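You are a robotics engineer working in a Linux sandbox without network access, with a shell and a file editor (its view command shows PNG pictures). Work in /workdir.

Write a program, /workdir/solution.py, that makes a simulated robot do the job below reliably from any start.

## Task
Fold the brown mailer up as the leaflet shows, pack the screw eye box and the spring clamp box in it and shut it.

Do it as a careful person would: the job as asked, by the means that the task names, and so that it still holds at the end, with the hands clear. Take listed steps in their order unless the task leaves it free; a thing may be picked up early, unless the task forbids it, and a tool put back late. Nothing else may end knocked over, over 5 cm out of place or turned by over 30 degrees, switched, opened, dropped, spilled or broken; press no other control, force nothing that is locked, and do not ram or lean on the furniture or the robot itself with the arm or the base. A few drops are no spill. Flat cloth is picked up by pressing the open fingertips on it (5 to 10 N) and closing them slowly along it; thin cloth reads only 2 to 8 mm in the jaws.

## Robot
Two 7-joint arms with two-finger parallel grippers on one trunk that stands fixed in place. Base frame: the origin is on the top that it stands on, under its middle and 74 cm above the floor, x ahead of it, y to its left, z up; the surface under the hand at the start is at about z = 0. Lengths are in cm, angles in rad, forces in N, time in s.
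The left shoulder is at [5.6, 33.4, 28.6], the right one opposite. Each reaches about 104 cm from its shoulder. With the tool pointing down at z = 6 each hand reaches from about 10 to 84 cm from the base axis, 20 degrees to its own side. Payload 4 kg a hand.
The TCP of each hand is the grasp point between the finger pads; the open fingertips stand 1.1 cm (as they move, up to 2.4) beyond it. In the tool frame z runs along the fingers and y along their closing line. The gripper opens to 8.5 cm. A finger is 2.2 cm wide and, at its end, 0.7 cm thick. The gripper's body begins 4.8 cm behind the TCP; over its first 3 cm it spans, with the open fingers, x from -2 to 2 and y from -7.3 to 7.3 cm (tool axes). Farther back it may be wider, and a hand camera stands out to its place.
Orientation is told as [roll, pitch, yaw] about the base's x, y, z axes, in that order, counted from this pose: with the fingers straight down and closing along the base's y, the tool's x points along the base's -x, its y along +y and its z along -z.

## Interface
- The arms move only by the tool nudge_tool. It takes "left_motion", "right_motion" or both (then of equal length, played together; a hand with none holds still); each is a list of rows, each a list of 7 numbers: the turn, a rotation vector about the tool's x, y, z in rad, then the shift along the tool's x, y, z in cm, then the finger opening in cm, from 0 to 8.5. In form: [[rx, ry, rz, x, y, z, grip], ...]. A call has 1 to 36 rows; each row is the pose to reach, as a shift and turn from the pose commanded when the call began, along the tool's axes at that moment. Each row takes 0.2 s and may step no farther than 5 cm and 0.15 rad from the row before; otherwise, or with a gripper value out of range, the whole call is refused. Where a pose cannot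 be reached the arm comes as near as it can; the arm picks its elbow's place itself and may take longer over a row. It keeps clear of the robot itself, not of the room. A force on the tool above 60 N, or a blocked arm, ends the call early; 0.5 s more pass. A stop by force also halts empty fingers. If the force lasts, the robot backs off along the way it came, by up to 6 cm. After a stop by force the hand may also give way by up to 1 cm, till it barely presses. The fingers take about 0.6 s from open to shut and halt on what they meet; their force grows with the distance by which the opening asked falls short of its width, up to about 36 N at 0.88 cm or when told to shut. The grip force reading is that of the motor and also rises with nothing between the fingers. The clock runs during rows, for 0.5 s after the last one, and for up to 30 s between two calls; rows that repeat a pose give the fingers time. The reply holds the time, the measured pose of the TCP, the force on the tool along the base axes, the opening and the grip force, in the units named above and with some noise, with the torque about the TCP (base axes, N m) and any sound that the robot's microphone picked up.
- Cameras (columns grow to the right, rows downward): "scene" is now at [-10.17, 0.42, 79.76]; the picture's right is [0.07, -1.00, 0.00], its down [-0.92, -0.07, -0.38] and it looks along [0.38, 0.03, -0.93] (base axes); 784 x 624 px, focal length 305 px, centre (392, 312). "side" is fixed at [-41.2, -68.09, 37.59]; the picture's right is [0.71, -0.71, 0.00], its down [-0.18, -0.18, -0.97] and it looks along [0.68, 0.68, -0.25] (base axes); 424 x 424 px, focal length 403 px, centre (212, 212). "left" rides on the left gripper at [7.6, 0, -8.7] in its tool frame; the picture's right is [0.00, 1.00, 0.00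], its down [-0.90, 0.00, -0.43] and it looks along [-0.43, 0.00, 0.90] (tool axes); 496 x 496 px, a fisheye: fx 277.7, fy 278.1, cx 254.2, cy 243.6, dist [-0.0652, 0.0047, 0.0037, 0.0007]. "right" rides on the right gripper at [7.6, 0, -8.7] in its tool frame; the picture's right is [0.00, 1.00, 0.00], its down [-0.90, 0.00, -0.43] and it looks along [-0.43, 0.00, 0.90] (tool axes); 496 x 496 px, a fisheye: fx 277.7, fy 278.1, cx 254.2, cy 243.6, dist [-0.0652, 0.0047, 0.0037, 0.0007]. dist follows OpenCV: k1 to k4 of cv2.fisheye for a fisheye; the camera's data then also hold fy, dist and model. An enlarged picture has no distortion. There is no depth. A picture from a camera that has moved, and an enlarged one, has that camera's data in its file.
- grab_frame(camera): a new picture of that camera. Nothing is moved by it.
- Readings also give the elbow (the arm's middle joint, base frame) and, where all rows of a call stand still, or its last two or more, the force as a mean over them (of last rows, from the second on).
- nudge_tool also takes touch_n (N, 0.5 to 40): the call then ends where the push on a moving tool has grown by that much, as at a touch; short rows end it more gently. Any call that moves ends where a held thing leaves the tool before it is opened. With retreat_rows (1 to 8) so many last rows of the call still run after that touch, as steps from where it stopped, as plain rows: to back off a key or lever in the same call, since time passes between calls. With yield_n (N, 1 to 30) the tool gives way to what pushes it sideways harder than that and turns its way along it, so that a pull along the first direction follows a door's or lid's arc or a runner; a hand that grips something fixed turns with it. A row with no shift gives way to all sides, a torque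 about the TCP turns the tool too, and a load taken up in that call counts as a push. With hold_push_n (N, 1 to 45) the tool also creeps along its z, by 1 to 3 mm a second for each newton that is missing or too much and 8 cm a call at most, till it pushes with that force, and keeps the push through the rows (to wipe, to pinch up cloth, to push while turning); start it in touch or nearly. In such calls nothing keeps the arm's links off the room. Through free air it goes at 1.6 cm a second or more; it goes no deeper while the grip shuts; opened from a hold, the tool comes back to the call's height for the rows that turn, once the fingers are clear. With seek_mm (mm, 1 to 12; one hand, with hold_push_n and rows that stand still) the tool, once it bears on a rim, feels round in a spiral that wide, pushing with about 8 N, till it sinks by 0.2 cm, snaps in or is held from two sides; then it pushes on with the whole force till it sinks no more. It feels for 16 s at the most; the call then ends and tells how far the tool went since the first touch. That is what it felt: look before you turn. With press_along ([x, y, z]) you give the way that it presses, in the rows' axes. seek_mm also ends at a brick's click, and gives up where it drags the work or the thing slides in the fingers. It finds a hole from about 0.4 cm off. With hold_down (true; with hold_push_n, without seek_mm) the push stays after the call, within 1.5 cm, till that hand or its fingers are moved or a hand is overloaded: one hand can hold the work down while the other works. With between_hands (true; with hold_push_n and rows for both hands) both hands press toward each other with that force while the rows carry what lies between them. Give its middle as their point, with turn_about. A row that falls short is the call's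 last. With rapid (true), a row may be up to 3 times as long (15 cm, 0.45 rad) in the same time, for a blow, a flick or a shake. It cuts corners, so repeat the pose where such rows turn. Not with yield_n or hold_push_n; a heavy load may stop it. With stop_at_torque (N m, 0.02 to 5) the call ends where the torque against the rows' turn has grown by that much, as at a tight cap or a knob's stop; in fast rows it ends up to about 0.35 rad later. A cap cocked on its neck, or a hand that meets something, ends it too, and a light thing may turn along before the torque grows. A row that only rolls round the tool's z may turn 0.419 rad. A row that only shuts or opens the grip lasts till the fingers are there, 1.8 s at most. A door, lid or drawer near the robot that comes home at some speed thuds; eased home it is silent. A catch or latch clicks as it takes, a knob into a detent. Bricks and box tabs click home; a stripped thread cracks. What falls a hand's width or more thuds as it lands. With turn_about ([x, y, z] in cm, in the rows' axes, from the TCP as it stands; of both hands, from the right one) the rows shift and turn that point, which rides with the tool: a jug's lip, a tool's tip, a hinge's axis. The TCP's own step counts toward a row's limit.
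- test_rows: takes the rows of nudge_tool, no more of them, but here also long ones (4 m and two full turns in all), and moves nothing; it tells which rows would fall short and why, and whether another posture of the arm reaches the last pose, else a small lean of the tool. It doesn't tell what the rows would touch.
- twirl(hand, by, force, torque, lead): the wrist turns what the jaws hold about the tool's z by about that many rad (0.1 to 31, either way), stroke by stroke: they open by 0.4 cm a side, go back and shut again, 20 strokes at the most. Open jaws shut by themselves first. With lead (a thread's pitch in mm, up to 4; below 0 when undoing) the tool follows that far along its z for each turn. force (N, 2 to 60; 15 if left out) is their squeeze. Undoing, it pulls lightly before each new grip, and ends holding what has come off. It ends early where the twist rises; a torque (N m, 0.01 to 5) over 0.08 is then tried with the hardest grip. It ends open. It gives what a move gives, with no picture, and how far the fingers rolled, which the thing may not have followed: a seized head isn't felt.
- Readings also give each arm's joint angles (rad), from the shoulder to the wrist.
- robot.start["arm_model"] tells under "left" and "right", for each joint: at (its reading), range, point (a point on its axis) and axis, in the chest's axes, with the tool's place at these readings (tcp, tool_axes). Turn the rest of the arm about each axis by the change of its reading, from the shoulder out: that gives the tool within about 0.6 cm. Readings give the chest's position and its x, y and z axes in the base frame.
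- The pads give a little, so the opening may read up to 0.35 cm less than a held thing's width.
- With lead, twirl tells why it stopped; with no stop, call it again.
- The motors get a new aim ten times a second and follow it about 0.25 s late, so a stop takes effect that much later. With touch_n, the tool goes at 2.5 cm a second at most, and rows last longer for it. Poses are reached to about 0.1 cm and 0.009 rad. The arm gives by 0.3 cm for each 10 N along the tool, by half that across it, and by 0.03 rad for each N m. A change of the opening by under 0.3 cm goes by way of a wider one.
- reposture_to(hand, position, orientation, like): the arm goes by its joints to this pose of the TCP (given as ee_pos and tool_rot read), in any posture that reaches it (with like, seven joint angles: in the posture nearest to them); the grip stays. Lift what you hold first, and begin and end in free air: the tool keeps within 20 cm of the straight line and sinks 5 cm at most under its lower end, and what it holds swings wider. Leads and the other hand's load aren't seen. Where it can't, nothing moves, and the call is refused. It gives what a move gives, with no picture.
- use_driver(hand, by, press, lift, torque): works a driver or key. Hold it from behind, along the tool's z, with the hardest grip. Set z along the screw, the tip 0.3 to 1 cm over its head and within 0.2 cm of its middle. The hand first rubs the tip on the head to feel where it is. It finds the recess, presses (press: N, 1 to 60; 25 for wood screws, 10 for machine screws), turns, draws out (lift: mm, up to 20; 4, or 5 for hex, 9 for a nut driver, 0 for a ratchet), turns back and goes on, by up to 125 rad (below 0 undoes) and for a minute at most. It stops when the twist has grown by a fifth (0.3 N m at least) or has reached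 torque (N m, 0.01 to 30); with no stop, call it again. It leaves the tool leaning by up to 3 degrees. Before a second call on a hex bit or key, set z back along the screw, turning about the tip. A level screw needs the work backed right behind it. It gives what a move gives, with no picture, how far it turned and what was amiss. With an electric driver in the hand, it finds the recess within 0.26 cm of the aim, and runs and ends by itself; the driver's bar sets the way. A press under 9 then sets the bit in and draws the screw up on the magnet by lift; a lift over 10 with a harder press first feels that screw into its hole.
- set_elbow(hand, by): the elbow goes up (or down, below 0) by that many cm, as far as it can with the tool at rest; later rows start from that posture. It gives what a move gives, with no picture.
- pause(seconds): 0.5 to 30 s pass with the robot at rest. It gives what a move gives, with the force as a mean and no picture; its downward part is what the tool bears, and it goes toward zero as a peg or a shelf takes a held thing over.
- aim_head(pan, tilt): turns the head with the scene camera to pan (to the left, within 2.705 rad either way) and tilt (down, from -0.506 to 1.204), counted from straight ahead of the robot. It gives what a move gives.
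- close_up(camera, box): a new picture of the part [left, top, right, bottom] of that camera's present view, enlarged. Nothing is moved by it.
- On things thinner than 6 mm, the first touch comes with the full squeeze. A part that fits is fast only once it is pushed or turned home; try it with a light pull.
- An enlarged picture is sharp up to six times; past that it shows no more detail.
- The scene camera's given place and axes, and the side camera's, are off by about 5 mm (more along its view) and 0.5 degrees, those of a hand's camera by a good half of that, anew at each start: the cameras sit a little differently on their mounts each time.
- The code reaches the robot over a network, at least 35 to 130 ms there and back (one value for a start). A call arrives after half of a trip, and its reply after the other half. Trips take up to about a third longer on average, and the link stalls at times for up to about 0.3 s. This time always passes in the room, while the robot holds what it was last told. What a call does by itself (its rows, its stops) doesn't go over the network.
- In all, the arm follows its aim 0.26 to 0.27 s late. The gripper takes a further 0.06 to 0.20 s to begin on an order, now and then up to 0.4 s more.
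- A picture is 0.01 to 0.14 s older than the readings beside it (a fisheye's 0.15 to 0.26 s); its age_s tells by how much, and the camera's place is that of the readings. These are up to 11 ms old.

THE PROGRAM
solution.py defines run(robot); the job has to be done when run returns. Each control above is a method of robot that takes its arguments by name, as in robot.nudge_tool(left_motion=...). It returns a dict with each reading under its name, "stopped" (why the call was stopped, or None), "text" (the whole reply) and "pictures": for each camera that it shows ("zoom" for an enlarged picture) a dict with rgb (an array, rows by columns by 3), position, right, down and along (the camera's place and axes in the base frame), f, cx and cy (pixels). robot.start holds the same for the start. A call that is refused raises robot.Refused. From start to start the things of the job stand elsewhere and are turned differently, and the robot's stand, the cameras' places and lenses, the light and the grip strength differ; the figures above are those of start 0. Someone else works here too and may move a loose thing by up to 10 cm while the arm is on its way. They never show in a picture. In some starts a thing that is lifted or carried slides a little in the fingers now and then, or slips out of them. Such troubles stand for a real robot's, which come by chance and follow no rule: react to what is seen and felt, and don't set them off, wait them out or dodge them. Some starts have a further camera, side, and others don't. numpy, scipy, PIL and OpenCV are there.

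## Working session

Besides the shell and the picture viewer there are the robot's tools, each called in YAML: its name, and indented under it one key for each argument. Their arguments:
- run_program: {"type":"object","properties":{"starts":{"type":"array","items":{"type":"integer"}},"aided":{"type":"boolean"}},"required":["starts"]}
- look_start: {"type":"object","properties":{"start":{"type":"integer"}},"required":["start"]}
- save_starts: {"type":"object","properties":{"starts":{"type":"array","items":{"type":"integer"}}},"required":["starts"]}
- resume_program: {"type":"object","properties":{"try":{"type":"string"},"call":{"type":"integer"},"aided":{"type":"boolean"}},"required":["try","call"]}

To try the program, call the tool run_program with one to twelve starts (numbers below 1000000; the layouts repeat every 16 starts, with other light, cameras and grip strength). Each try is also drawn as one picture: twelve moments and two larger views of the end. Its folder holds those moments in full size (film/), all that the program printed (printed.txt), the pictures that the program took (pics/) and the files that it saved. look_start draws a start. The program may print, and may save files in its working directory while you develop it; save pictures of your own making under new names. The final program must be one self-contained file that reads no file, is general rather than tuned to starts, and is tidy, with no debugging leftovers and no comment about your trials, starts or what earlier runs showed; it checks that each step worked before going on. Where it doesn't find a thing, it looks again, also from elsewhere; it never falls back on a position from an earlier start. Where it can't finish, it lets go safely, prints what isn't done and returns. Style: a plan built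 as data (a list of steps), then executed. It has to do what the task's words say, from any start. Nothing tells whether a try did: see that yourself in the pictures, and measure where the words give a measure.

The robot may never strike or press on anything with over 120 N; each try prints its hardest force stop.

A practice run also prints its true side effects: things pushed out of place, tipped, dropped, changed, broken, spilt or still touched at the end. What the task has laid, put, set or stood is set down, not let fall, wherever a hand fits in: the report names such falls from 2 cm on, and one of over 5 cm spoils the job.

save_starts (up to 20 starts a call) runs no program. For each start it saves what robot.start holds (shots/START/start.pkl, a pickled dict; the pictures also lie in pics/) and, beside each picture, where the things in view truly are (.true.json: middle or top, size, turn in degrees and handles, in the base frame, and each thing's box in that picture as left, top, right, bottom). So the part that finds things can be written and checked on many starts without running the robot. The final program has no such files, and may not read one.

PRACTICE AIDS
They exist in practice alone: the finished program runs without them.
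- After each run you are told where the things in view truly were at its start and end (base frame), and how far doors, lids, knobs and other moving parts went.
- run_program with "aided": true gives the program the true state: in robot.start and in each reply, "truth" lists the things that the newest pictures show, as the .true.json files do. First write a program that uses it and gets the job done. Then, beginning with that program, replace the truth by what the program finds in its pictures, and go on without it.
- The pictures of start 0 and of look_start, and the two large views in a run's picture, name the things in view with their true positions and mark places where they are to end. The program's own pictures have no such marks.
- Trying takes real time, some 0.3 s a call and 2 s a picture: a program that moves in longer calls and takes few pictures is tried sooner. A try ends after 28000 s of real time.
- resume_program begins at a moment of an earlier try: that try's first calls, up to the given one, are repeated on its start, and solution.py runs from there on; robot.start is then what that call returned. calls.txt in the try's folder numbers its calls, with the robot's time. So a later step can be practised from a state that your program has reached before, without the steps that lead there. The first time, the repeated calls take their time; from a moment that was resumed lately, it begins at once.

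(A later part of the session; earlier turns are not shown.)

run_program:
  starts: [500028,500029,500030,500031,500032,500033,500034,500035]

```text
start 500028: the program ran to its end; ended at 679 s after 394 calls; force stops 0; side effects: none; picture: runs/098_start500028/film.png
truly, at the start (base frame, cm): brown mailer middle [21.4, 1.7, 0.2], turned 92.0 degrees; screw eye box middle [17.0, 37.5, 1.0], turned 147.0 degrees; brown mailer inside top [21.0, 1.7, 0.3], turned 92.0 degrees; spring clamp box middle [28.3, -35.4, 0.9], turned 3.0 degrees; leaflet middle [49.4, 1.3, 13.3], turned -96.0 degrees; brown mailer left front ear middle [29.9, -9.3, 0.2], turned to -0.0 degrees (shut 90.0, open 0.0); brown mailer right front ear middle [28.9, 13.4, 0.2], turned to -0.0 degrees (shut 90.0, open 0.0); brown mailer left inner wall middle [22.2, -16.5, 0.2], turned to 0.0 degrees (shut 90.0, open 0.0); brown mailer left wall top middle [22.0, -13.5, 0.2], turned to 0.0 degrees (shut 90.0, open 0.0); brown mailer left outer wall middle [21.9, -10.4, 0.2], turned to -0.0 degrees (shut 90.0, open 0.0); brown mailer front wall middle [29.5, 2.1, 0.2], turned to 0.0 degrees (shut 90.0, open 0.0); brown mailer right wall top middle [20.8, 16.9, 0.2], turned to 0.0 degrees (shut 90.0, open 0.0); brown mailer right outer wall middle [20.9, 13.8, 0.2], turned to -0.0 degrees (shut 90.0, open 0.0); brown mailer right inner wall middle [20.6, 19.9, 0.2], turned to 0.0 degrees (shut 90.0, open 0.0); brown mailer left back ear middle [13.9, -10.0, 0.2], turned to 0.0 degrees (shut 90.0, open 0.0); brown mailer right back ear middle [12.9, 12.7, 0.2], turned to 0.0 degrees (shut 90.0, open 0.0)
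truly, at the end (base frame, cm): brown mailer middle [23.0, 3.4, 0.2], turned 98.0 degrees; screw eye box middle [23.1, 0.2, 1.3], turned -177.0 degrees; brown mailer inside top [22.6, 3.4, 0.3], turned 98.0 degrees; spring clamp box middle [22.8, 6.4, 1.2], turned 8.0 degrees; brown mailer left wall top middle [24.2, -5.5, 5.7], turned to 82.2 degrees (shut 90.0, open 0.0); brown mailer left lid wing middle [24.1, -4.7, 3.4], turned to 88.8 degrees (shut 90.0, open 0.0); brown mailer left inner wall middle [24.2, -5.1, 3.0], turned to 97.0 degrees (shut 90.0, open 0.0); brown mailer left outer wall middle [24.3, -5.8, 2.9], turned to 89.5 degrees (shut 90.0, open 0.0); brown mailer left front ear middle [27.3, -5.1, 2.9], turned to 89.4 degrees (shut 90.0, open 0.0); brown mailer left back ear middle [21.3, -5.9, 2.7], turned to 89.5 degrees (shut 90.0, open 0.0); brown mailer lid middle [22.9, 3.4, 5.4], turned to 91.1 degrees (shut 90.0, open 0.0); brown mailer back wall middle [17.7, 2.7, 2.9], turned to 91.4 degrees (shut 90.0, open 0.0); brown mailer front wall middle [28.4, 4.2, 2.9], turned to 87.2 degrees (shut 90.0, open 0.0); brown mailer tuck flap middle [28.1, 4.1, 2.8], turned to 88.3 degrees (shut 90.0, open 0.0); brown mailer right wall top middle [21.7, 12.4, 5.7], turned to 81.0 degrees (shut 90.0, open 0.0); brown mailer right front ear middle [24.9, 12.8, 2.9], turned to 89.5 degrees (shut 90.0, open 0.0)
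truly, parts that move: brown mailer left front ear turns from 90 (shut) to 0 (open) degrees: -0 at the start, -31.7 to 160.3 on the way, 89.4 at the end; brown mailer right front ear turns from 90 (shut) to 0 (open) degrees: -0 at the start, -31.7 to 162 on the way, 89.5 at the end; brown mailer left inner wall turns from 90 (shut) to 0 (open) degrees: 0 at the start, 0 to 108.2 on the way, 97 at the end; brown mailer left wall top turns from 90 (shut) to 0 (open) degrees: 0 at the start, 0 to 90.3 on the way, 82.2 at the end; brown mailer left outer wall turns from 90 (shut) to 0 (open) degrees: -0 at the start, -0 to 90.5 on the way, 89.5 at the end; brown mailer front wall turns from 90 (shut) to 0 (open) degrees: 0 at the start, 0 to 150.2 on the way, 87.2 at the end; brown mailer right wall top turns from 90 (shut) to 0 (open) degrees: 0 at the start, -0.2 to 91.1 on the way, 81 at the end; brown mailer right outer wall turns from 90 (shut) to 0 (open) degrees: -0 at the start, -0 to 90.5 on the way, 89.5 at the end
The mailer is packed and shut.

start 500029: the program ran to its end; ended at 632 s after 367 calls; force stops 0; side effects: none; picture: runs/098_start500029/film.png
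truly, at the start (base frame, cm): brown mailer middle [22.2, -9.1, 0.2], turned 70.0 degrees; screw eye box middle [22.8, -44.3, 1.0], turned -162.0 degrees; brown mailer inside top [21.8, -9.0, 0.3], turned 70.0 degrees; spring clamp box middle [9.5, 19.3, 0.9], turned 79.0 degrees; brown mailer right front ear middle [33.7, -1.3, 0.2], turned to -0.0 degrees (shut 90.0, open 0.0); brown mailer front wall middle [29.8, -11.9, 0.2], turned to 0.0 degrees (shut 90.0, open 0.0); brown mailer right outer wall middle [26.4, 2.2, 0.2], turned to -0.0 degrees (shut 90.0, open 0.0); brown mailer right wall top middle [27.5, 5.1, 0.2], turned to 0.0 degrees (shut 90.0, open 0.0); brown mailer right inner wall middle [28.5, 8.0, 0.2], turned to 0.0 degrees (shut 90.0, open 0.0); brown mailer right back ear middle [18.6, 4.3, 0.2], turned to 0.0 degrees (shut 90.0, open 0.0); brown mailer left front ear middle [25.7, -22.5, 0.2], turned to -0.0 degrees (shut 90.0, open 0.0); brown mailer back wall middle [14.5, -6.3, 0.2], turned to -0.0 degrees (shut 90.0, open 0.0); brown mailer left outer wall middle [18.0, -20.4, 0.2], turned to -0.0 degrees (shut 90.0, open 0.0); brown mailer left wall top middle [16.9, -23.3, 0.2], turned to 0.0 degrees (shut 90.0, open 0.0); brown mailer right lid wing middle [10.5, 6.1, 0.2], turned to 0.0 degrees (shut 90.0, open 0.0); brown mailer left back ear middle [10.7, -16.9, 0.2], turned to 0.0 degrees (shut 90.0, open 0.0)
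truly, at the end (base frame, cm): brown mailer middle [25.4, -3.1, 0.2], turned 85.0 degrees; screw eye box middle [24.6, -6.9, 1.3], turned 174.0 degrees; brown mailer inside top [25.0, -3.1, 0.3], turned 85.0 degrees; spring clamp box middle [25.1, -0.1, 1.2], turned -6.0 degrees; brown mailer right wall top middle [26.2, 5.9, 5.7], turned to 81.1 degrees (shut 90.0, open 0.0); brown mailer left wall top middle [24.6, -12.1, 5.7], turned to 81.9 degrees (shut 90.0, open 0.0); brown mailer right lid wing middle [26.1, 5.1, 3.4], turned to 88.8 degrees (shut 90.0, open 0.0); brown mailer right outer wall middle [26.2, 6.2, 2.9], turned to 89.5 degrees (shut 90.0, open 0.0); brown mailer right inner wall middle [26.2, 5.5, 3.1], turned to 98.0 degrees (shut 90.0, open 0.0); brown mailer right back ear middle [23.2, 6.1, 2.7], turned to 89.5 degrees (shut 90.0, open 0.0); brown mailer left front ear middle [27.7, -12.4, 2.9], turned to 89.4 degrees (shut 90.0, open 0.0); brown mailer left lid wing middle [24.6, -11.3, 3.4], turned to 88.8 degrees (shut 90.0, open 0.0); brown mailer left outer wall middle [24.5, -12.4, 2.9], turned to 89.5 degrees (shut 90.0, open 0.0); brown mailer right front ear middle [29.4, 5.6, 2.9], turned to 89.5 degrees (shut 90.0, open 0.0); brown mailer left inner wall middle [24.6, -11.7, 3.0], turned to 97.3 degrees (shut 90.0, open 0.0); brown mailer lid middle [25.4, -3.1, 5.4], turned to 91.1 degrees (shut 90.0, open 0.0)
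truly, parts that move: brown mailer right front ear turns from 90 (shut) to 0 (open) degrees: -0 at the start, -32.1 to 158.5 on the way, 89.5 at the end; brown mailer front wall turns from 90 (shut) to 0 (open) degrees: 0 at the start, 0 to 150.2 on the way, 87.1 at the end; brown mailer right outer wall turns from 90 (shut) to 0 (open) degrees: -0 at the start, -0 to 90.4 on the way, 89.5 at the end; brown mailer right wall top turns from 90 (shut) to 0 (open) degrees: 0 at the start, -0.2 to 94.6 on the way, 81.1 at the end; brown mailer right inner wall turns from 90 (shut) to 0 (open) degrees: 0 at the start, 0 to 106.2 on the way, 98 at the end; brown mailer right back ear turns from 90 (shut) to 0 (open) degrees: 0 at the start, -68.2 to 157.9 on the way, 89.5 at the end; brown mailer left front ear turns from 90 (shut) to 0 (open) degrees: -0 at the start, -32.1 to 162.5 on the way, 89.4 at the end; brown mailer back wall turns from 90 (shut) to 0 (open) degrees: -0 at the start, -0 to 159.4 on the way, 91.4 at the end
The mailer is packed and shut.

start 500030: the program ran to its end; ended at 694 s after 397 calls; force stops 0; side effects: none; picture: runs/098_start500030/film.png
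truly, at the start (base frame, cm): brown mailer middle [19.6, -5.9, 0.2], turned 108.0 degrees; screw eye box middle [28.7, -35.0, 1.0], turned 116.0 degrees; brown mailer inside top [19.2, -6.0, 0.3], turned 108.0 degrees; spring clamp box middle [18.8, 28.5, 0.9], turned -30.0 degrees; brown mailer left inner wall middle [25.2, -23.2, 0.2], turned to 0.0 degrees (shut 90.0, open 0.0); brown mailer right front ear middle [23.6, 7.4, 0.2], turned to -0.0 degrees (shut 90.0, open 0.0); brown mailer left front ear middle [30.7, -14.2, 0.2], turned to -0.0 degrees (shut 90.0, open 0.0); brown mailer left wall top middle [24.3, -20.3, 0.2], turned to 0.0 degrees (shut 90.0, open 0.0); brown mailer front wall middle [27.3, -3.3, 0.2], turned to 0.0 degrees (shut 90.0, open 0.0); brown mailer left outer wall middle [23.3, -17.4, 0.2], turned to -0.0 degrees (shut 90.0, open 0.0); brown mailer left back ear middle [15.5, -19.2, 0.2], turned to 0.0 degrees (shut 90.0, open 0.0); brown mailer right outer wall middle [15.8, 5.6, 0.2], turned to -0.0 degrees (shut 90.0, open 0.0); brown mailer right wall top middle [14.8, 8.5, 0.2], turned to 0.0 degrees (shut 90.0, open 0.0); brown mailer right inner wall middle [13.9, 11.4, 0.2], turned to 0.0 degrees (shut 90.0, open 0.0)
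truly, at the end (base frame, cm): brown mailer middle [25.2, 6.0, 0.2], turned 103.0 degrees; screw eye box middle [25.5, 2.9, 1.3], turned -168.0 degrees; brown mailer inside top [24.8, 5.9, 0.3], turned 103.0 degrees; spring clamp box middle [24.2, 8.9, 1.2], turned 13.0 degrees; brown mailer left wall top middle [27.3, -2.8, 5.7], turned to 81.2 degrees (shut 90.0, open 0.0); brown mailer left back ear middle [24.4, -3.5, 2.7], turned to 89.5 degrees (shut 90.0, open 0.0); brown mailer left lid wing middle [27.1, -2.1, 3.4], turned to 88.8 degrees (shut 90.0, open 0.0); brown mailer left outer wall middle [27.4, -3.1, 2.9], turned to 89.5 degrees (shut 90.0, open 0.0); brown mailer left inner wall middle [27.2, -2.4, 3.1], turned to 97.9 degrees (shut 90.0, open 0.0); brown mailer right wall top middle [23.2, 14.8, 5.7], turned to 82.8 degrees (shut 90.0, open 0.0); brown mailer left front ear middle [30.3, -2.1, 2.8], turned to 89.5 degrees (shut 90.0, open 0.0); brown mailer right front ear middle [26.2, 15.5, 2.8], turned to 89.5 degrees (shut 90.0, open 0.0); brown mailer lid middle [25.2, 6.0, 5.4], turned to 91.1 degrees (shut 90.0, open 0.0); brown mailer right outer wall middle [23.1, 15.1, 2.9], turned to 89.5 degrees (shut 90.0, open 0.0); brown mailer right inner wall middle [23.3, 14.4, 3.0], turned to 96.4 degrees (shut 90.0, open 0.0); brown mailer back wall middle [20.0, 4.8, 2.9], turned to 91.4 degrees (shut 90.0, open 0.0)
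truly, parts that move: brown mailer left inner wall turns from 90 (shut) to 0 (open) degrees: 0 at the start, 0 to 109.3 on the way, 97.9 at the end; brown mailer right front ear turns from 90 (shut) to 0 (open) degrees: -0 at the start, -35.4 to 158.6 on the way, 89.5 at the end; brown mailer left front ear turns from 90 (shut) to 0 (open) degrees: -0 at the start, -35.4 to 153.9 on the way, 89.5 at the end; brown mailer left wall top turns from 90 (shut) to 0 (open) degrees: 0 at the start, -0.1 to 93.5 on the way, 81.2 at the end; brown mailer front wall turns from 90 (shut) to 0 (open) degrees: 0 at the start, 0 to 151.2 on the way, 88.4 at the end; brown mailer left outer wall turns from 90 (shut) to 0 (open) degrees: -0 at the start, -0 to 90.4 on the way, 89.5 at the end; brown mailer left back ear turns from 90 (shut) to 0 (open) degrees: 0 at the start, -68.4 to 160.9 on the way, 89.5 at the end; brown mailer right outer wall turns from 90 (shut) to 0 (open) degrees: -0 at the start, -0 to 90.4 on the way, 89.5 at the end
The mailer is packed and shut.

start 500031: the program ran to its end; ended at 818 s after 467 calls; force stops 0; side effects: none; picture: runs/098_start500031/film.png
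truly, at the start (base frame, cm): brown mailer middle [19.5, 4.0, 0.2], turned 46.0 degrees; screw eye box middle [19.5, 37.4, 1.0], turned 152.0 degrees; brown mailer inside top [19.2, 4.3, 0.3], turned 46.0 degrees; spring clamp box middle [18.6, -34.1, 0.9], turned 35.0 degrees; leaflet middle [45.3, -4.7, 13.3], turned -95.0 degrees; brown mailer front wall middle [25.3, -1.7, 0.2], turned to 0.0 degrees (shut 90.0, open 0.0); brown mailer right front ear middle [33.2, 6.5, 0.2], turned to -0.0 degrees (shut 90.0, open 0.0); brown mailer right inner wall middle [32.3, 17.0, 0.2], turned to 0.0 degrees (shut 90.0, open 0.0); brown mailer left front ear middle [17.3, -9.7, 0.2], turned to -0.0 degrees (shut 90.0, open 0.0); brown mailer right wall top middle [30.2, 14.9, 0.2], turned to 0.0 degrees (shut 90.0, open 0.0); brown mailer right outer wall middle [28.0, 12.7, 0.2], turned to -0.0 degrees (shut 90.0, open 0.0)
truly, at the end (base frame, cm): brown mailer middle [21.0, -1.3, 0.2], turned 80.0 degrees; screw eye box middle [20.1, -4.6, 1.3], turned 168.0 degrees; brown mailer inside top [20.6, -1.3, 0.3], turned 80.0 degrees; spring clamp box middle [21.2, 1.9, 1.2], turned -10.0 degrees; brown mailer right wall top middle [22.5, 7.6, 5.7], turned to 81.1 degrees (shut 90.0, open 0.0); brown mailer right lid wing middle [22.4, 6.8, 3.4], turned to 88.8 degrees (shut 90.0, open 0.0); brown mailer right inner wall middle [22.5, 7.2, 3.1], turned to 98.1 degrees (shut 90.0, open 0.0); brown mailer right outer wall middle [22.6, 7.9, 2.9], turned to 89.6 degrees (shut 90.0, open 0.0); leaflet middle [45.3, -4.7, 13.3], turned -95.0 degrees; brown mailer left wall top middle [19.5, -10.2, 5.7], turned to 84.0 degrees (shut 90.0, open 0.0); brown mailer right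 back ear middle [19.6, 8.1, 2.7], turned to 89.5 degrees (shut 90.0, open 0.0); brown mailer right front ear middle [25.6, 7.0, 2.8], turned to 89.5 degrees (shut 90.0, open 0.0); brown mailer lid middle [21.0, -1.3, 5.4], turned to 91.1 degrees (shut 90.0, open 0.0); brown mailer left front ear middle [22.6, -10.7, 2.8], turned to 89.5 degrees (shut 90.0, open 0.0); brown mailer left lid wing middle [19.6, -9.4, 3.4], turned to 88.8 degrees (shut 90.0, open 0.0); brown mailer left inner wall middle [19.6, -9.8, 3.0], turned to 95.2 degrees (shut 90.0, open 0.0)
truly, parts that move: brown mailer front wall turns from 90 (shut) to 0 (open) degrees: 0 at the start, 0 to 149.8 on the way, 88.3 at the end; brown mailer right front ear turns from 90 (shut) to 0 (open) degrees: -0 at the start, -30.3 to 161.4 on the way, 89.5 at the end; brown mailer right inner wall turns from 90 (shut) to 0 (open) degrees: 0 at the start, 0 to 110.5 on the way, 98.1 at the end; brown mailer left front ear turns from 90 (shut) to 0 (open) degrees: -0 at the start, -30.3 to 155.5 on the way, 89.5 at the end; brown mailer right wall top turns from 90 (shut) to 0 (open) degrees: 0 at the start, -0.2 to 87.5 on the way, 81.1 at the end; brown mailer right outer wall turns from 90 (shut) to 0 (open) degrees: -0 at the start, -0 to 90.4 on the way, 89.6 at the end; brown mailer left outer wall turns from 90 (shut) to 0 (open) degrees: -0 at the start, -0.3 to 90.5 on the way, 89.5 at the end; brown mailer right back ear turns from 90 (shut) to 0 (open) degrees: 0 at the start, -70.4 to 159.2 on the way, 89.5 at the end
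A setback: an arm's way is blocked.
A setback: the screw eye box is not between the fingers.
The mailer is packed and shut.

start 500032: the program ran to its end; ended at 909 s after 547 calls; force stops 0; side effects: none; picture: runs/098_start500032/film.png
truly, at the start (base frame, cm): brown mailer middle [13.2, 4.9, 0.2], turned -89.0 degrees; screw eye box middle [29.3, 31.7, 1.0], turned 101.0 degrees; brown mailer inside top [13.6, 4.9, 0.3], turned -89.0 degrees; spring clamp box middle [29.7, -36.1, 0.9], turned -130.0 degrees; leaflet middle [51.7, 7.4, 13.3], turned -88.0 degrees; brown mailer right lid wing middle [29.6, -5.1, 0.2], turned to 0.0 degrees (shut 90.0, open 0.0); brown mailer tuck flap middle [36.9, 5.3, 0.2], turned to -0.0 degrees (shut 90.0, open 0.0); brown mailer lid middle [29.3, 5.1, 0.2], turned to -0.0 degrees (shut 90.0, open 0.0); brown mailer right back ear middle [21.4, -6.3, 0.2], turned to 0.0 degrees (shut 90.0, open 0.0); brown mailer left lid wing middle [29.3, 15.3, 0.2], turned to 0.0 degrees (shut 90.0, open 0.0); brown mailer back wall middle [21.3, 5.0, 0.2], turned to -0.0 degrees (shut 90.0, open 0.0); brown mailer right wall top middle [13.4, -10.3, 0.2], turned to 0.0 degrees (shut 90.0, open 0.0); brown mailer right outer wall middle [13.4, -7.2, 0.2], turned to -0.0 degrees (shut 90.0, open 0.0); brown mailer right inner wall middle [13.5, -13.3, 0.2], turned to 0.0 degrees (shut 90.0, open 0.0)
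truly, at the end (base frame, cm): brown mailer middle [22.7, -0.9, 0.2], turned 86.0 degrees; screw eye box middle [21.9, -4.0, 1.3], turned 175.0 degrees; brown mailer inside top [22.3, -0.8, 0.3], turned 86.0 degrees; spring clamp box middle [22.4, 2.2, 1.2], turned 175.0 degrees; brown mailer right wall top middle [23.4, 8.1, 5.7], turned to 82.1 degrees (shut 90.0, open 0.0); brown mailer left wall top middle [22.0, -9.9, 5.7], turned to 83.4 degrees (shut 90.0, open 0.0); brown mailer right lid wing middle [23.3, 7.3, 3.4], turned to 88.8 degrees (shut 90.0, open 0.0); brown mailer right inner wall middle [23.3, 7.7, 3.0], turned to 97.1 degrees (shut 90.0, open 0.0); brown mailer right outer wall middle [23.4, 8.4, 2.9], turned to 89.5 degrees (shut 90.0, open 0.0); brown mailer right back ear middle [20.4, 8.3, 2.7], turned to 89.5 degrees (shut 90.0, open 0.0); brown mailer right front ear middle [26.5, 7.9, 2.8], turned to 89.5 degrees (shut 90.0, open 0.0); brown mailer lid middle [22.6, -0.9, 5.4], turned to 91.1 degrees (shut 90.0, open 0.0); brown mailer left front ear middle [25.1, -10.1, 2.8], turned to 89.5 degrees (shut 90.0, open 0.0); brown mailer left lid wing middle [22.0, -9.1, 3.4], turned to 88.8 degrees (shut 90.0, open 0.0); brown mailer left outer wall middle [21.9, -10.2, 2.9], turned to 89.5 degrees (shut 90.0, open 0.0); brown mailer left inner wall middle [22.0, -9.5, 3.0], turned to 95.8 degrees (shut 90.0, open 0.0)
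truly, parts that move: brown mailer right lid wing turns from 90 (shut) to 0 (open) degrees: 0 at the start, 0 to 90.1 on the way, 88.8 at the end; brown mailer tuck flap turns from 90 (shut) to 0 (open) degrees: -0 at the start, -0 to 111.9 on the way, 88.4 at the end; brown mailer lid turns from 90 (shut) to 0 (open) degrees: -0 at the start, -2.8 to 91.2 on the way, 91.1 at the end; brown mailer right back ear turns from 90 (shut) to 0 (open) degrees: 0 at the start, -70.7 to 158.6 on the way, 89.5 at the end; brown mailer left lid wing turns from 90 (shut) to 0 (open) degrees: 0 at the start, -0.3 to 90.1 on the way, 88.8 at the end; brown mailer back wall turns from 90 (shut) to 0 (open) degrees: -0 at the start, -0.1 to 160.1 on the way, 91.4 at the end; brown mailer right wall top turns from 90 (shut) to 0 (open) degrees: 0 at the start, -0.2 to 93.2 on the way, 82.1 at the end; brown mailer right outer wall turns from 90 (shut) to 0 (open) degrees: -0 at the start, -0.4 to 90.4 on the way, 89.5 at the end
The mailer is packed and shut.

start 500033: the program ran to its end; ended at 593 s after 359 calls; force stops 0; side effects: none; picture: runs/098_start500033/film.png
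truly, at the start (base frame, cm): brown mailer middle [22.4, -18.3, 0.2], turned 121.0 degrees; screw eye box middle [19.0, -56.7, 1.0], turned 118.0 degrees; brown mailer inside top [22.1, -18.5, 0.3], turned 121.0 degrees; spring clamp box middle [17.7, 12.7, 0.9], turned -158.0 degrees; brown mailer front wall middle [29.4, -14.1, 0.2], turned to 0.0 degrees (shut 90.0, open 0.0); brown mailer left front ear middle [35.2, -23.8, 0.2], turned to -0.0 degrees (shut 90.0, open 0.0); brown mailer right front ear middle [23.3, -4.4, 0.2], turned to -0.0 degrees (shut 90.0, open 0.0)
truly, at the end (base frame, cm): brown mailer middle [28.3, -6.4, 0.2], turned 78.0 degrees; screw eye box middle [27.2, -10.4, 1.3], turned 164.0 degrees; brown mailer inside top [27.9, -6.3, 0.3], turned 78.0 degrees; spring clamp box middle [29.0, -3.7, 1.2], turned 168.0 degrees; brown mailer left wall top middle [26.4, -15.2, 5.7], turned to 82.4 degrees (shut 90.0, open 0.0); brown mailer right wall top middle [30.1, 2.4, 5.7], turned to 81.8 degrees (shut 90.0, open 0.0); brown mailer left front ear middle [29.5, -15.8, 2.9], turned to 89.5 degrees (shut 90.0, open 0.0); brown mailer left lid wing middle [26.6, -14.4, 3.4], turned to 88.8 degrees (shut 90.0, open 0.0); brown mailer left outer wall middle [26.4, -15.5, 2.9], turned to 89.5 degrees (shut 90.0, open 0.0); brown mailer left inner wall middle [26.5, -14.8, 3.0], turned to 96.8 degrees (shut 90.0, open 0.0); brown mailer right back ear middle [27.2, 3.0, 2.7], turned to 89.5 degrees (shut 90.0, open 0.0); brown mailer right lid wing middle [30.0, 1.7, 3.4], turned to 88.8 degrees (shut 90.0, open 0.0); brown mailer right outer wall middle [30.2, 2.8, 2.9], turned to 89.5 degrees (shut 90.0, open 0.0); brown mailer left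 back ear middle [23.5, -14.6, 2.7], turned to 89.5 degrees (shut 90.0, open 0.0); brown mailer right inner wall middle [30.1, 2.1, 3.1], turned to 97.3 degrees (shut 90.0, open 0.0); brown mailer lid middle [28.3, -6.4, 5.4], turned to 91.1 degrees (shut 90.0, open 0.0)
truly, parts that move: brown mailer front wall turns from 90 (shut) to 0 (open) degrees: 0 at the start, 0 to 150.3 on the way, 87.8 at the end; brown mailer left front ear turns from 90 (shut) to 0 (open) degrees: -0 at the start, -32.2 to 159.5 on the way, 89.5 at the end; brown mailer right front ear turns from 90 (shut) to 0 (open) degrees: -0 at the start, -32.2 to 159.7 on the way, 89.5 at the end; brown mailer left inner wall turns from 90 (shut) to 0 (open) degrees: 0 at the start, 0 to 104.8 on the way, 96.8 at the end; brown mailer left wall top turns from 90 (shut) to 0 (open) degrees: 0 at the start, 0 to 90.8 on the way, 82.4 at the end; brown mailer left back ear turns from 90 (shut) to 0 (open) degrees: 0 at the start, -68.6 to 154 on the way, 89.5 at the end; brown mailer left lid wing turns from 90 (shut) to 0 (open) degrees: 0 at the start, -0.6 to 89.3 on the way, 88.8 at the end; brown mailer left outer wall turns from 90 (shut) to 0 (open) degrees: -0 at the start, -0 to 90.4 on the way, 89.5 at the end
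The mailer is packed and shut.

start 500034: the program ran to its end; ended at 637 s after 360 calls; force stops 0; side effects: none; picture: runs/098_start500034/film.png
truly, at the start (base frame, cm): brown mailer middle [24.8, -12.2, 0.2], turned 114.0 degrees; screw eye box middle [19.1, -37.0, 1.0], turned 74.0 degrees; brown mailer inside top [24.4, -12.4, 0.3], turned 114.0 degrees; spring clamp box middle [21.8, 23.3, 0.9], turned 58.0 degrees; brown mailer left inner wall middle [32.2, -28.8, 0.2], turned to 0.0 degrees (shut 90.0, open 0.0); brown mailer left wall top middle [31.0, -26.1, 0.2], turned to 0.0 degrees (shut 90.0, open 0.0); brown mailer front wall middle [32.2, -8.9, 0.2], turned to 0.0 degrees (shut 90.0, open 0.0); brown mailer left front ear middle [36.7, -19.3, 0.2], turned to -0.0 degrees (shut 90.0, open 0.0); brown mailer left outer wall middle [29.7, -23.2, 0.2], turned to -0.0 degrees (shut 90.0, open 0.0); brown mailer left back ear middle [22.1, -25.8, 0.2], turned to 0.0 degrees (shut 90.0, open 0.0); brown mailer right front ear middle [27.4, 1.4, 0.2], turned to -0.0 degrees (shut 90.0, open 0.0)
truly, at the end (base frame, cm): brown mailer middle [28.5, -6.4, 0.2], turned 80.0 degrees; screw eye box middle [27.6, -10.1, 1.3], turned -14.0 degrees; brown mailer inside top [28.1, -6.3, 0.3], turned 80.0 degrees; spring clamp box middle [28.4, -3.8, 1.2], turned -12.0 degrees; brown mailer left wall top middle [26.9, -15.3, 5.7], turned to 81.9 degrees (shut 90.0, open 0.0); brown mailer right wall top middle [30.1, 2.5, 5.7], turned to 82.9 degrees (shut 90.0, open 0.0); brown mailer left front ear middle [29.9, -15.8, 2.8], turned to 89.5 degrees (shut 90.0, open 0.0); brown mailer left lid wing middle [27.0, -14.5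, 3.4], turned to 88.8 degrees (shut 90.0, open 0.0); brown mailer left outer wall middle [26.8, -15.6, 2.9], turned to 89.5 degrees (shut 90.0, open 0.0); brown mailer left inner wall middle [26.9, -14.9, 3.1], turned to 97.3 degrees (shut 90.0, open 0.0); brown mailer right back ear middle [27.1, 3.0, 2.7], turned to 89.5 degrees (shut 90.0, open 0.0); brown mailer right lid wing middle [29.9, 1.7, 3.4], turned to 88.8 degrees (shut 90.0, open 0.0); brown mailer right outer wall middle [30.1, 2.8, 2.9], turned to 89.5 degrees (shut 90.0, open 0.0); brown mailer left back ear middle [23.9, -14.7, 2.7], turned to 89.5 degrees (shut 90.0, open 0.0); brown mailer right inner wall middle [30.0, 2.1, 3.0], turned to 96.3 degrees (shut 90.0, open 0.0); brown mailer lid middle [28.4, -6.4, 5.4], turned to 91.1 degrees (shut 90.0, open 0.0)
truly, parts that move: brown mailer left inner wall turns from 90 (shut) to 0 (open) degrees: 0 at the start, 0 to 104.8 on the way, 97.3 at the end; brown mailer left wall top turns from 90 (shut) to 0 (open) degrees: 0 at the start, -0.1 to 95.6 on the way, 81.9 at the end; brown mailer front wall turns from 90 (shut) to 0 (open) degrees: 0 at the start, 0 to 148.6 on the way, 88.4 at the end; brown mailer left front ear turns from 90 (shut) to 0 (open) degrees: -0 at the start, -27.6 to 159.7 on the way, 89.5 at the end; brown mailer left outer wall turns from 90 (shut) to 0 (open) degrees: -0 at the start, -0 to 90.5 on the way, 89.5 at the end; brown mailer left back ear turns from 90 (shut) to 0 (open) degrees: 0 at the start, -68.3 to 157 on the way, 89.5 at the end; brown mailer right front ear turns from 90 (shut) to 0 (open) degrees: -0 at the start, -27.6 to 161.5 on the way, 89.5 at the end; brown mailer right outer wall turns from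 90 (shut) to 0 (open) degrees: -0 at the start, -0 to 90.4 on the way, 89.5 at the end
The mailer is packed and shut.

start 500035: the program ran to its end; ended at 656 s after 387 calls; force stops 0; side effects: none; picture: runs/098_start500035/film.png
truly, at the start (base frame, cm): brown mailer middle [27.8, 42.7, 0.2], turned -123.0 degrees; screw eye box middle [60.3, 56.1, 1.0], turned 28.0 degrees; brown mailer inside top [28.2, 42.5, 0.3], turned -123.0 degrees; spring clamp box middle [12.6, 10.2, 0.9], turned 116.0 degrees; brown mailer left inner wall middle [37.9, 57.9, 0.2], turned to 0.0 degrees (shut 90.0, open 0.0); brown mailer left wall top middle [36.2, 55.4, 0.2], turned to 0.0 degrees (shut 90.0, open 0.0); brown mailer left outer wall middle [34.5, 52.8, 0.2], turned to -0.0 degrees (shut 90.0, open 0.0); brown mailer left back ear middle [40.8, 47.8, 0.2], turned to 0.0 degrees (shut 90.0, open 0.0); brown mailer left front ear middle [27.4, 56.6, 0.2], turned to -0.0 degrees (shut 90.0, open 0.0); brown mailer left lid wing middle [47.0, 42.3, 0.2], turned to 0.0 degrees (shut 90.0, open 0.0); brown mailer right lid wing middle [35.7, 25.3, 0.2], turned to 0.0 degrees (shut 90.0, open 0.0); brown mailer back wall middle [34.6, 38.2, 0.2], turned to -0.0 degrees (shut 90.0, open 0.0); leaflet middle [63.2, 21.3, 13.3], turned -126.0 degrees; brown mailer front wall middle [21.0, 47.2, 0.2], turned to 0.0 degrees (shut 90.0, open 0.0); brown mailer lid middle [41.3, 33.8, 0.2], turned to -0.0 degrees (shut 90.0, open 0.0); brown mailer right back ear middle [28.2, 28.8, 0.2], turned to 0.0 degrees (shut 90.0, open 0.0)
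truly, at the end (base frame, cm): brown mailer middle [29.5, 26.8, 0.2], turned 92.0 degrees; screw eye box middle [29.3, 23.1, 1.3], turned -2.0 degrees; brown mailer inside top [29.1, 26.8, 0.3], turned 92.0 degrees; spring clamp box middle [28.9, 29.8, 1.2], turned 1.0 degrees; brown mailer left wall top middle [29.9, 17.8, 5.7], turned to 82.3 degrees (shut 90.0, open 0.0); brown mailer left lid wing middle [29.8, 18.6, 3.4], turned to 88.8 degrees (shut 90.0, open 0.0); brown mailer left outer wall middle [29.9, 17.4, 2.9], turned to 89.5 degrees (shut 90.0, open 0.0); brown mailer left front ear middle [33.0, 17.9, 2.8], turned to 89.5 degrees (shut 90.0, open 0.0); brown mailer left inner wall middle [29.9, 18.2, 3.0], turned to 96.9 degrees (shut 90.0, open 0.0); brown mailer right wall top middle [29.2, 35.8, 5.7], turned to 85.1 degrees (shut 90.0, open 0.0); brown mailer left back ear middle [26.9, 17.7, 2.7], turned to 89.5 degrees (shut 90.0, open 0.0); brown mailer lid middle [29.5, 26.8, 5.4], turned to 91.1 degrees (shut 90.0, open 0.0); brown mailer right front ear middle [32.3, 35.9, 2.8], turned to 89.5 degrees (shut 90.0, open 0.0); brown mailer right lid wing middle [29.2, 35.0, 3.4], turned to 88.8 degrees (shut 90.0, open 0.0); brown mailer right outer wall middle [29.2, 36.1, 2.9], turned to 89.5 degrees (shut 90.0, open 0.0); brown mailer right inner wall middle [29.2, 35.4, 3.0], turned to 94.1 degrees (shut 90.0, open 0.0)
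truly, parts that move: brown mailer left inner wall turns from 90 (shut) to 0 (open) degrees: 0 at the start, -0.1 to 109.4 on the way, 96.9 at the end; brown mailer left wall top turns from 90 (shut) to 0 (open) degrees: 0 at the start, -0.3 to 97.9 on the way, 82.3 at the end; brown mailer left outer wall turns from 90 (shut) to 0 (open) degrees: -0 at the start, -0 to 90.4 on the way, 89.5 at the end; brown mailer left back ear turns from 90 (shut) to 0 (open) degrees: 0 at the start, -69.3 to 159.7 on the way, 89.5 at the end; brown mailer left front ear turns from 90 (shut) to 0 (open) degrees: -0 at the start, -30.9 to 162.2 on the way, 89.5 at the end; brown mailer left lid wing turns from 90 (shut) to 0 (open) degrees: 0 at the start, -0.3 to 88.8 on the way, 88.8 at the end; brown mailer right lid wing turns from 90 (shut) to 0 (open) degrees: 0 at the start, 0 to 91 on the way, 88.8 at the end; brown mailer back wall turns from 90 (shut) to 0 (open) degrees: -0 at the start, -0 to 159.7 on the way, 91.4 at the end
The mailer is packed and shut.
```

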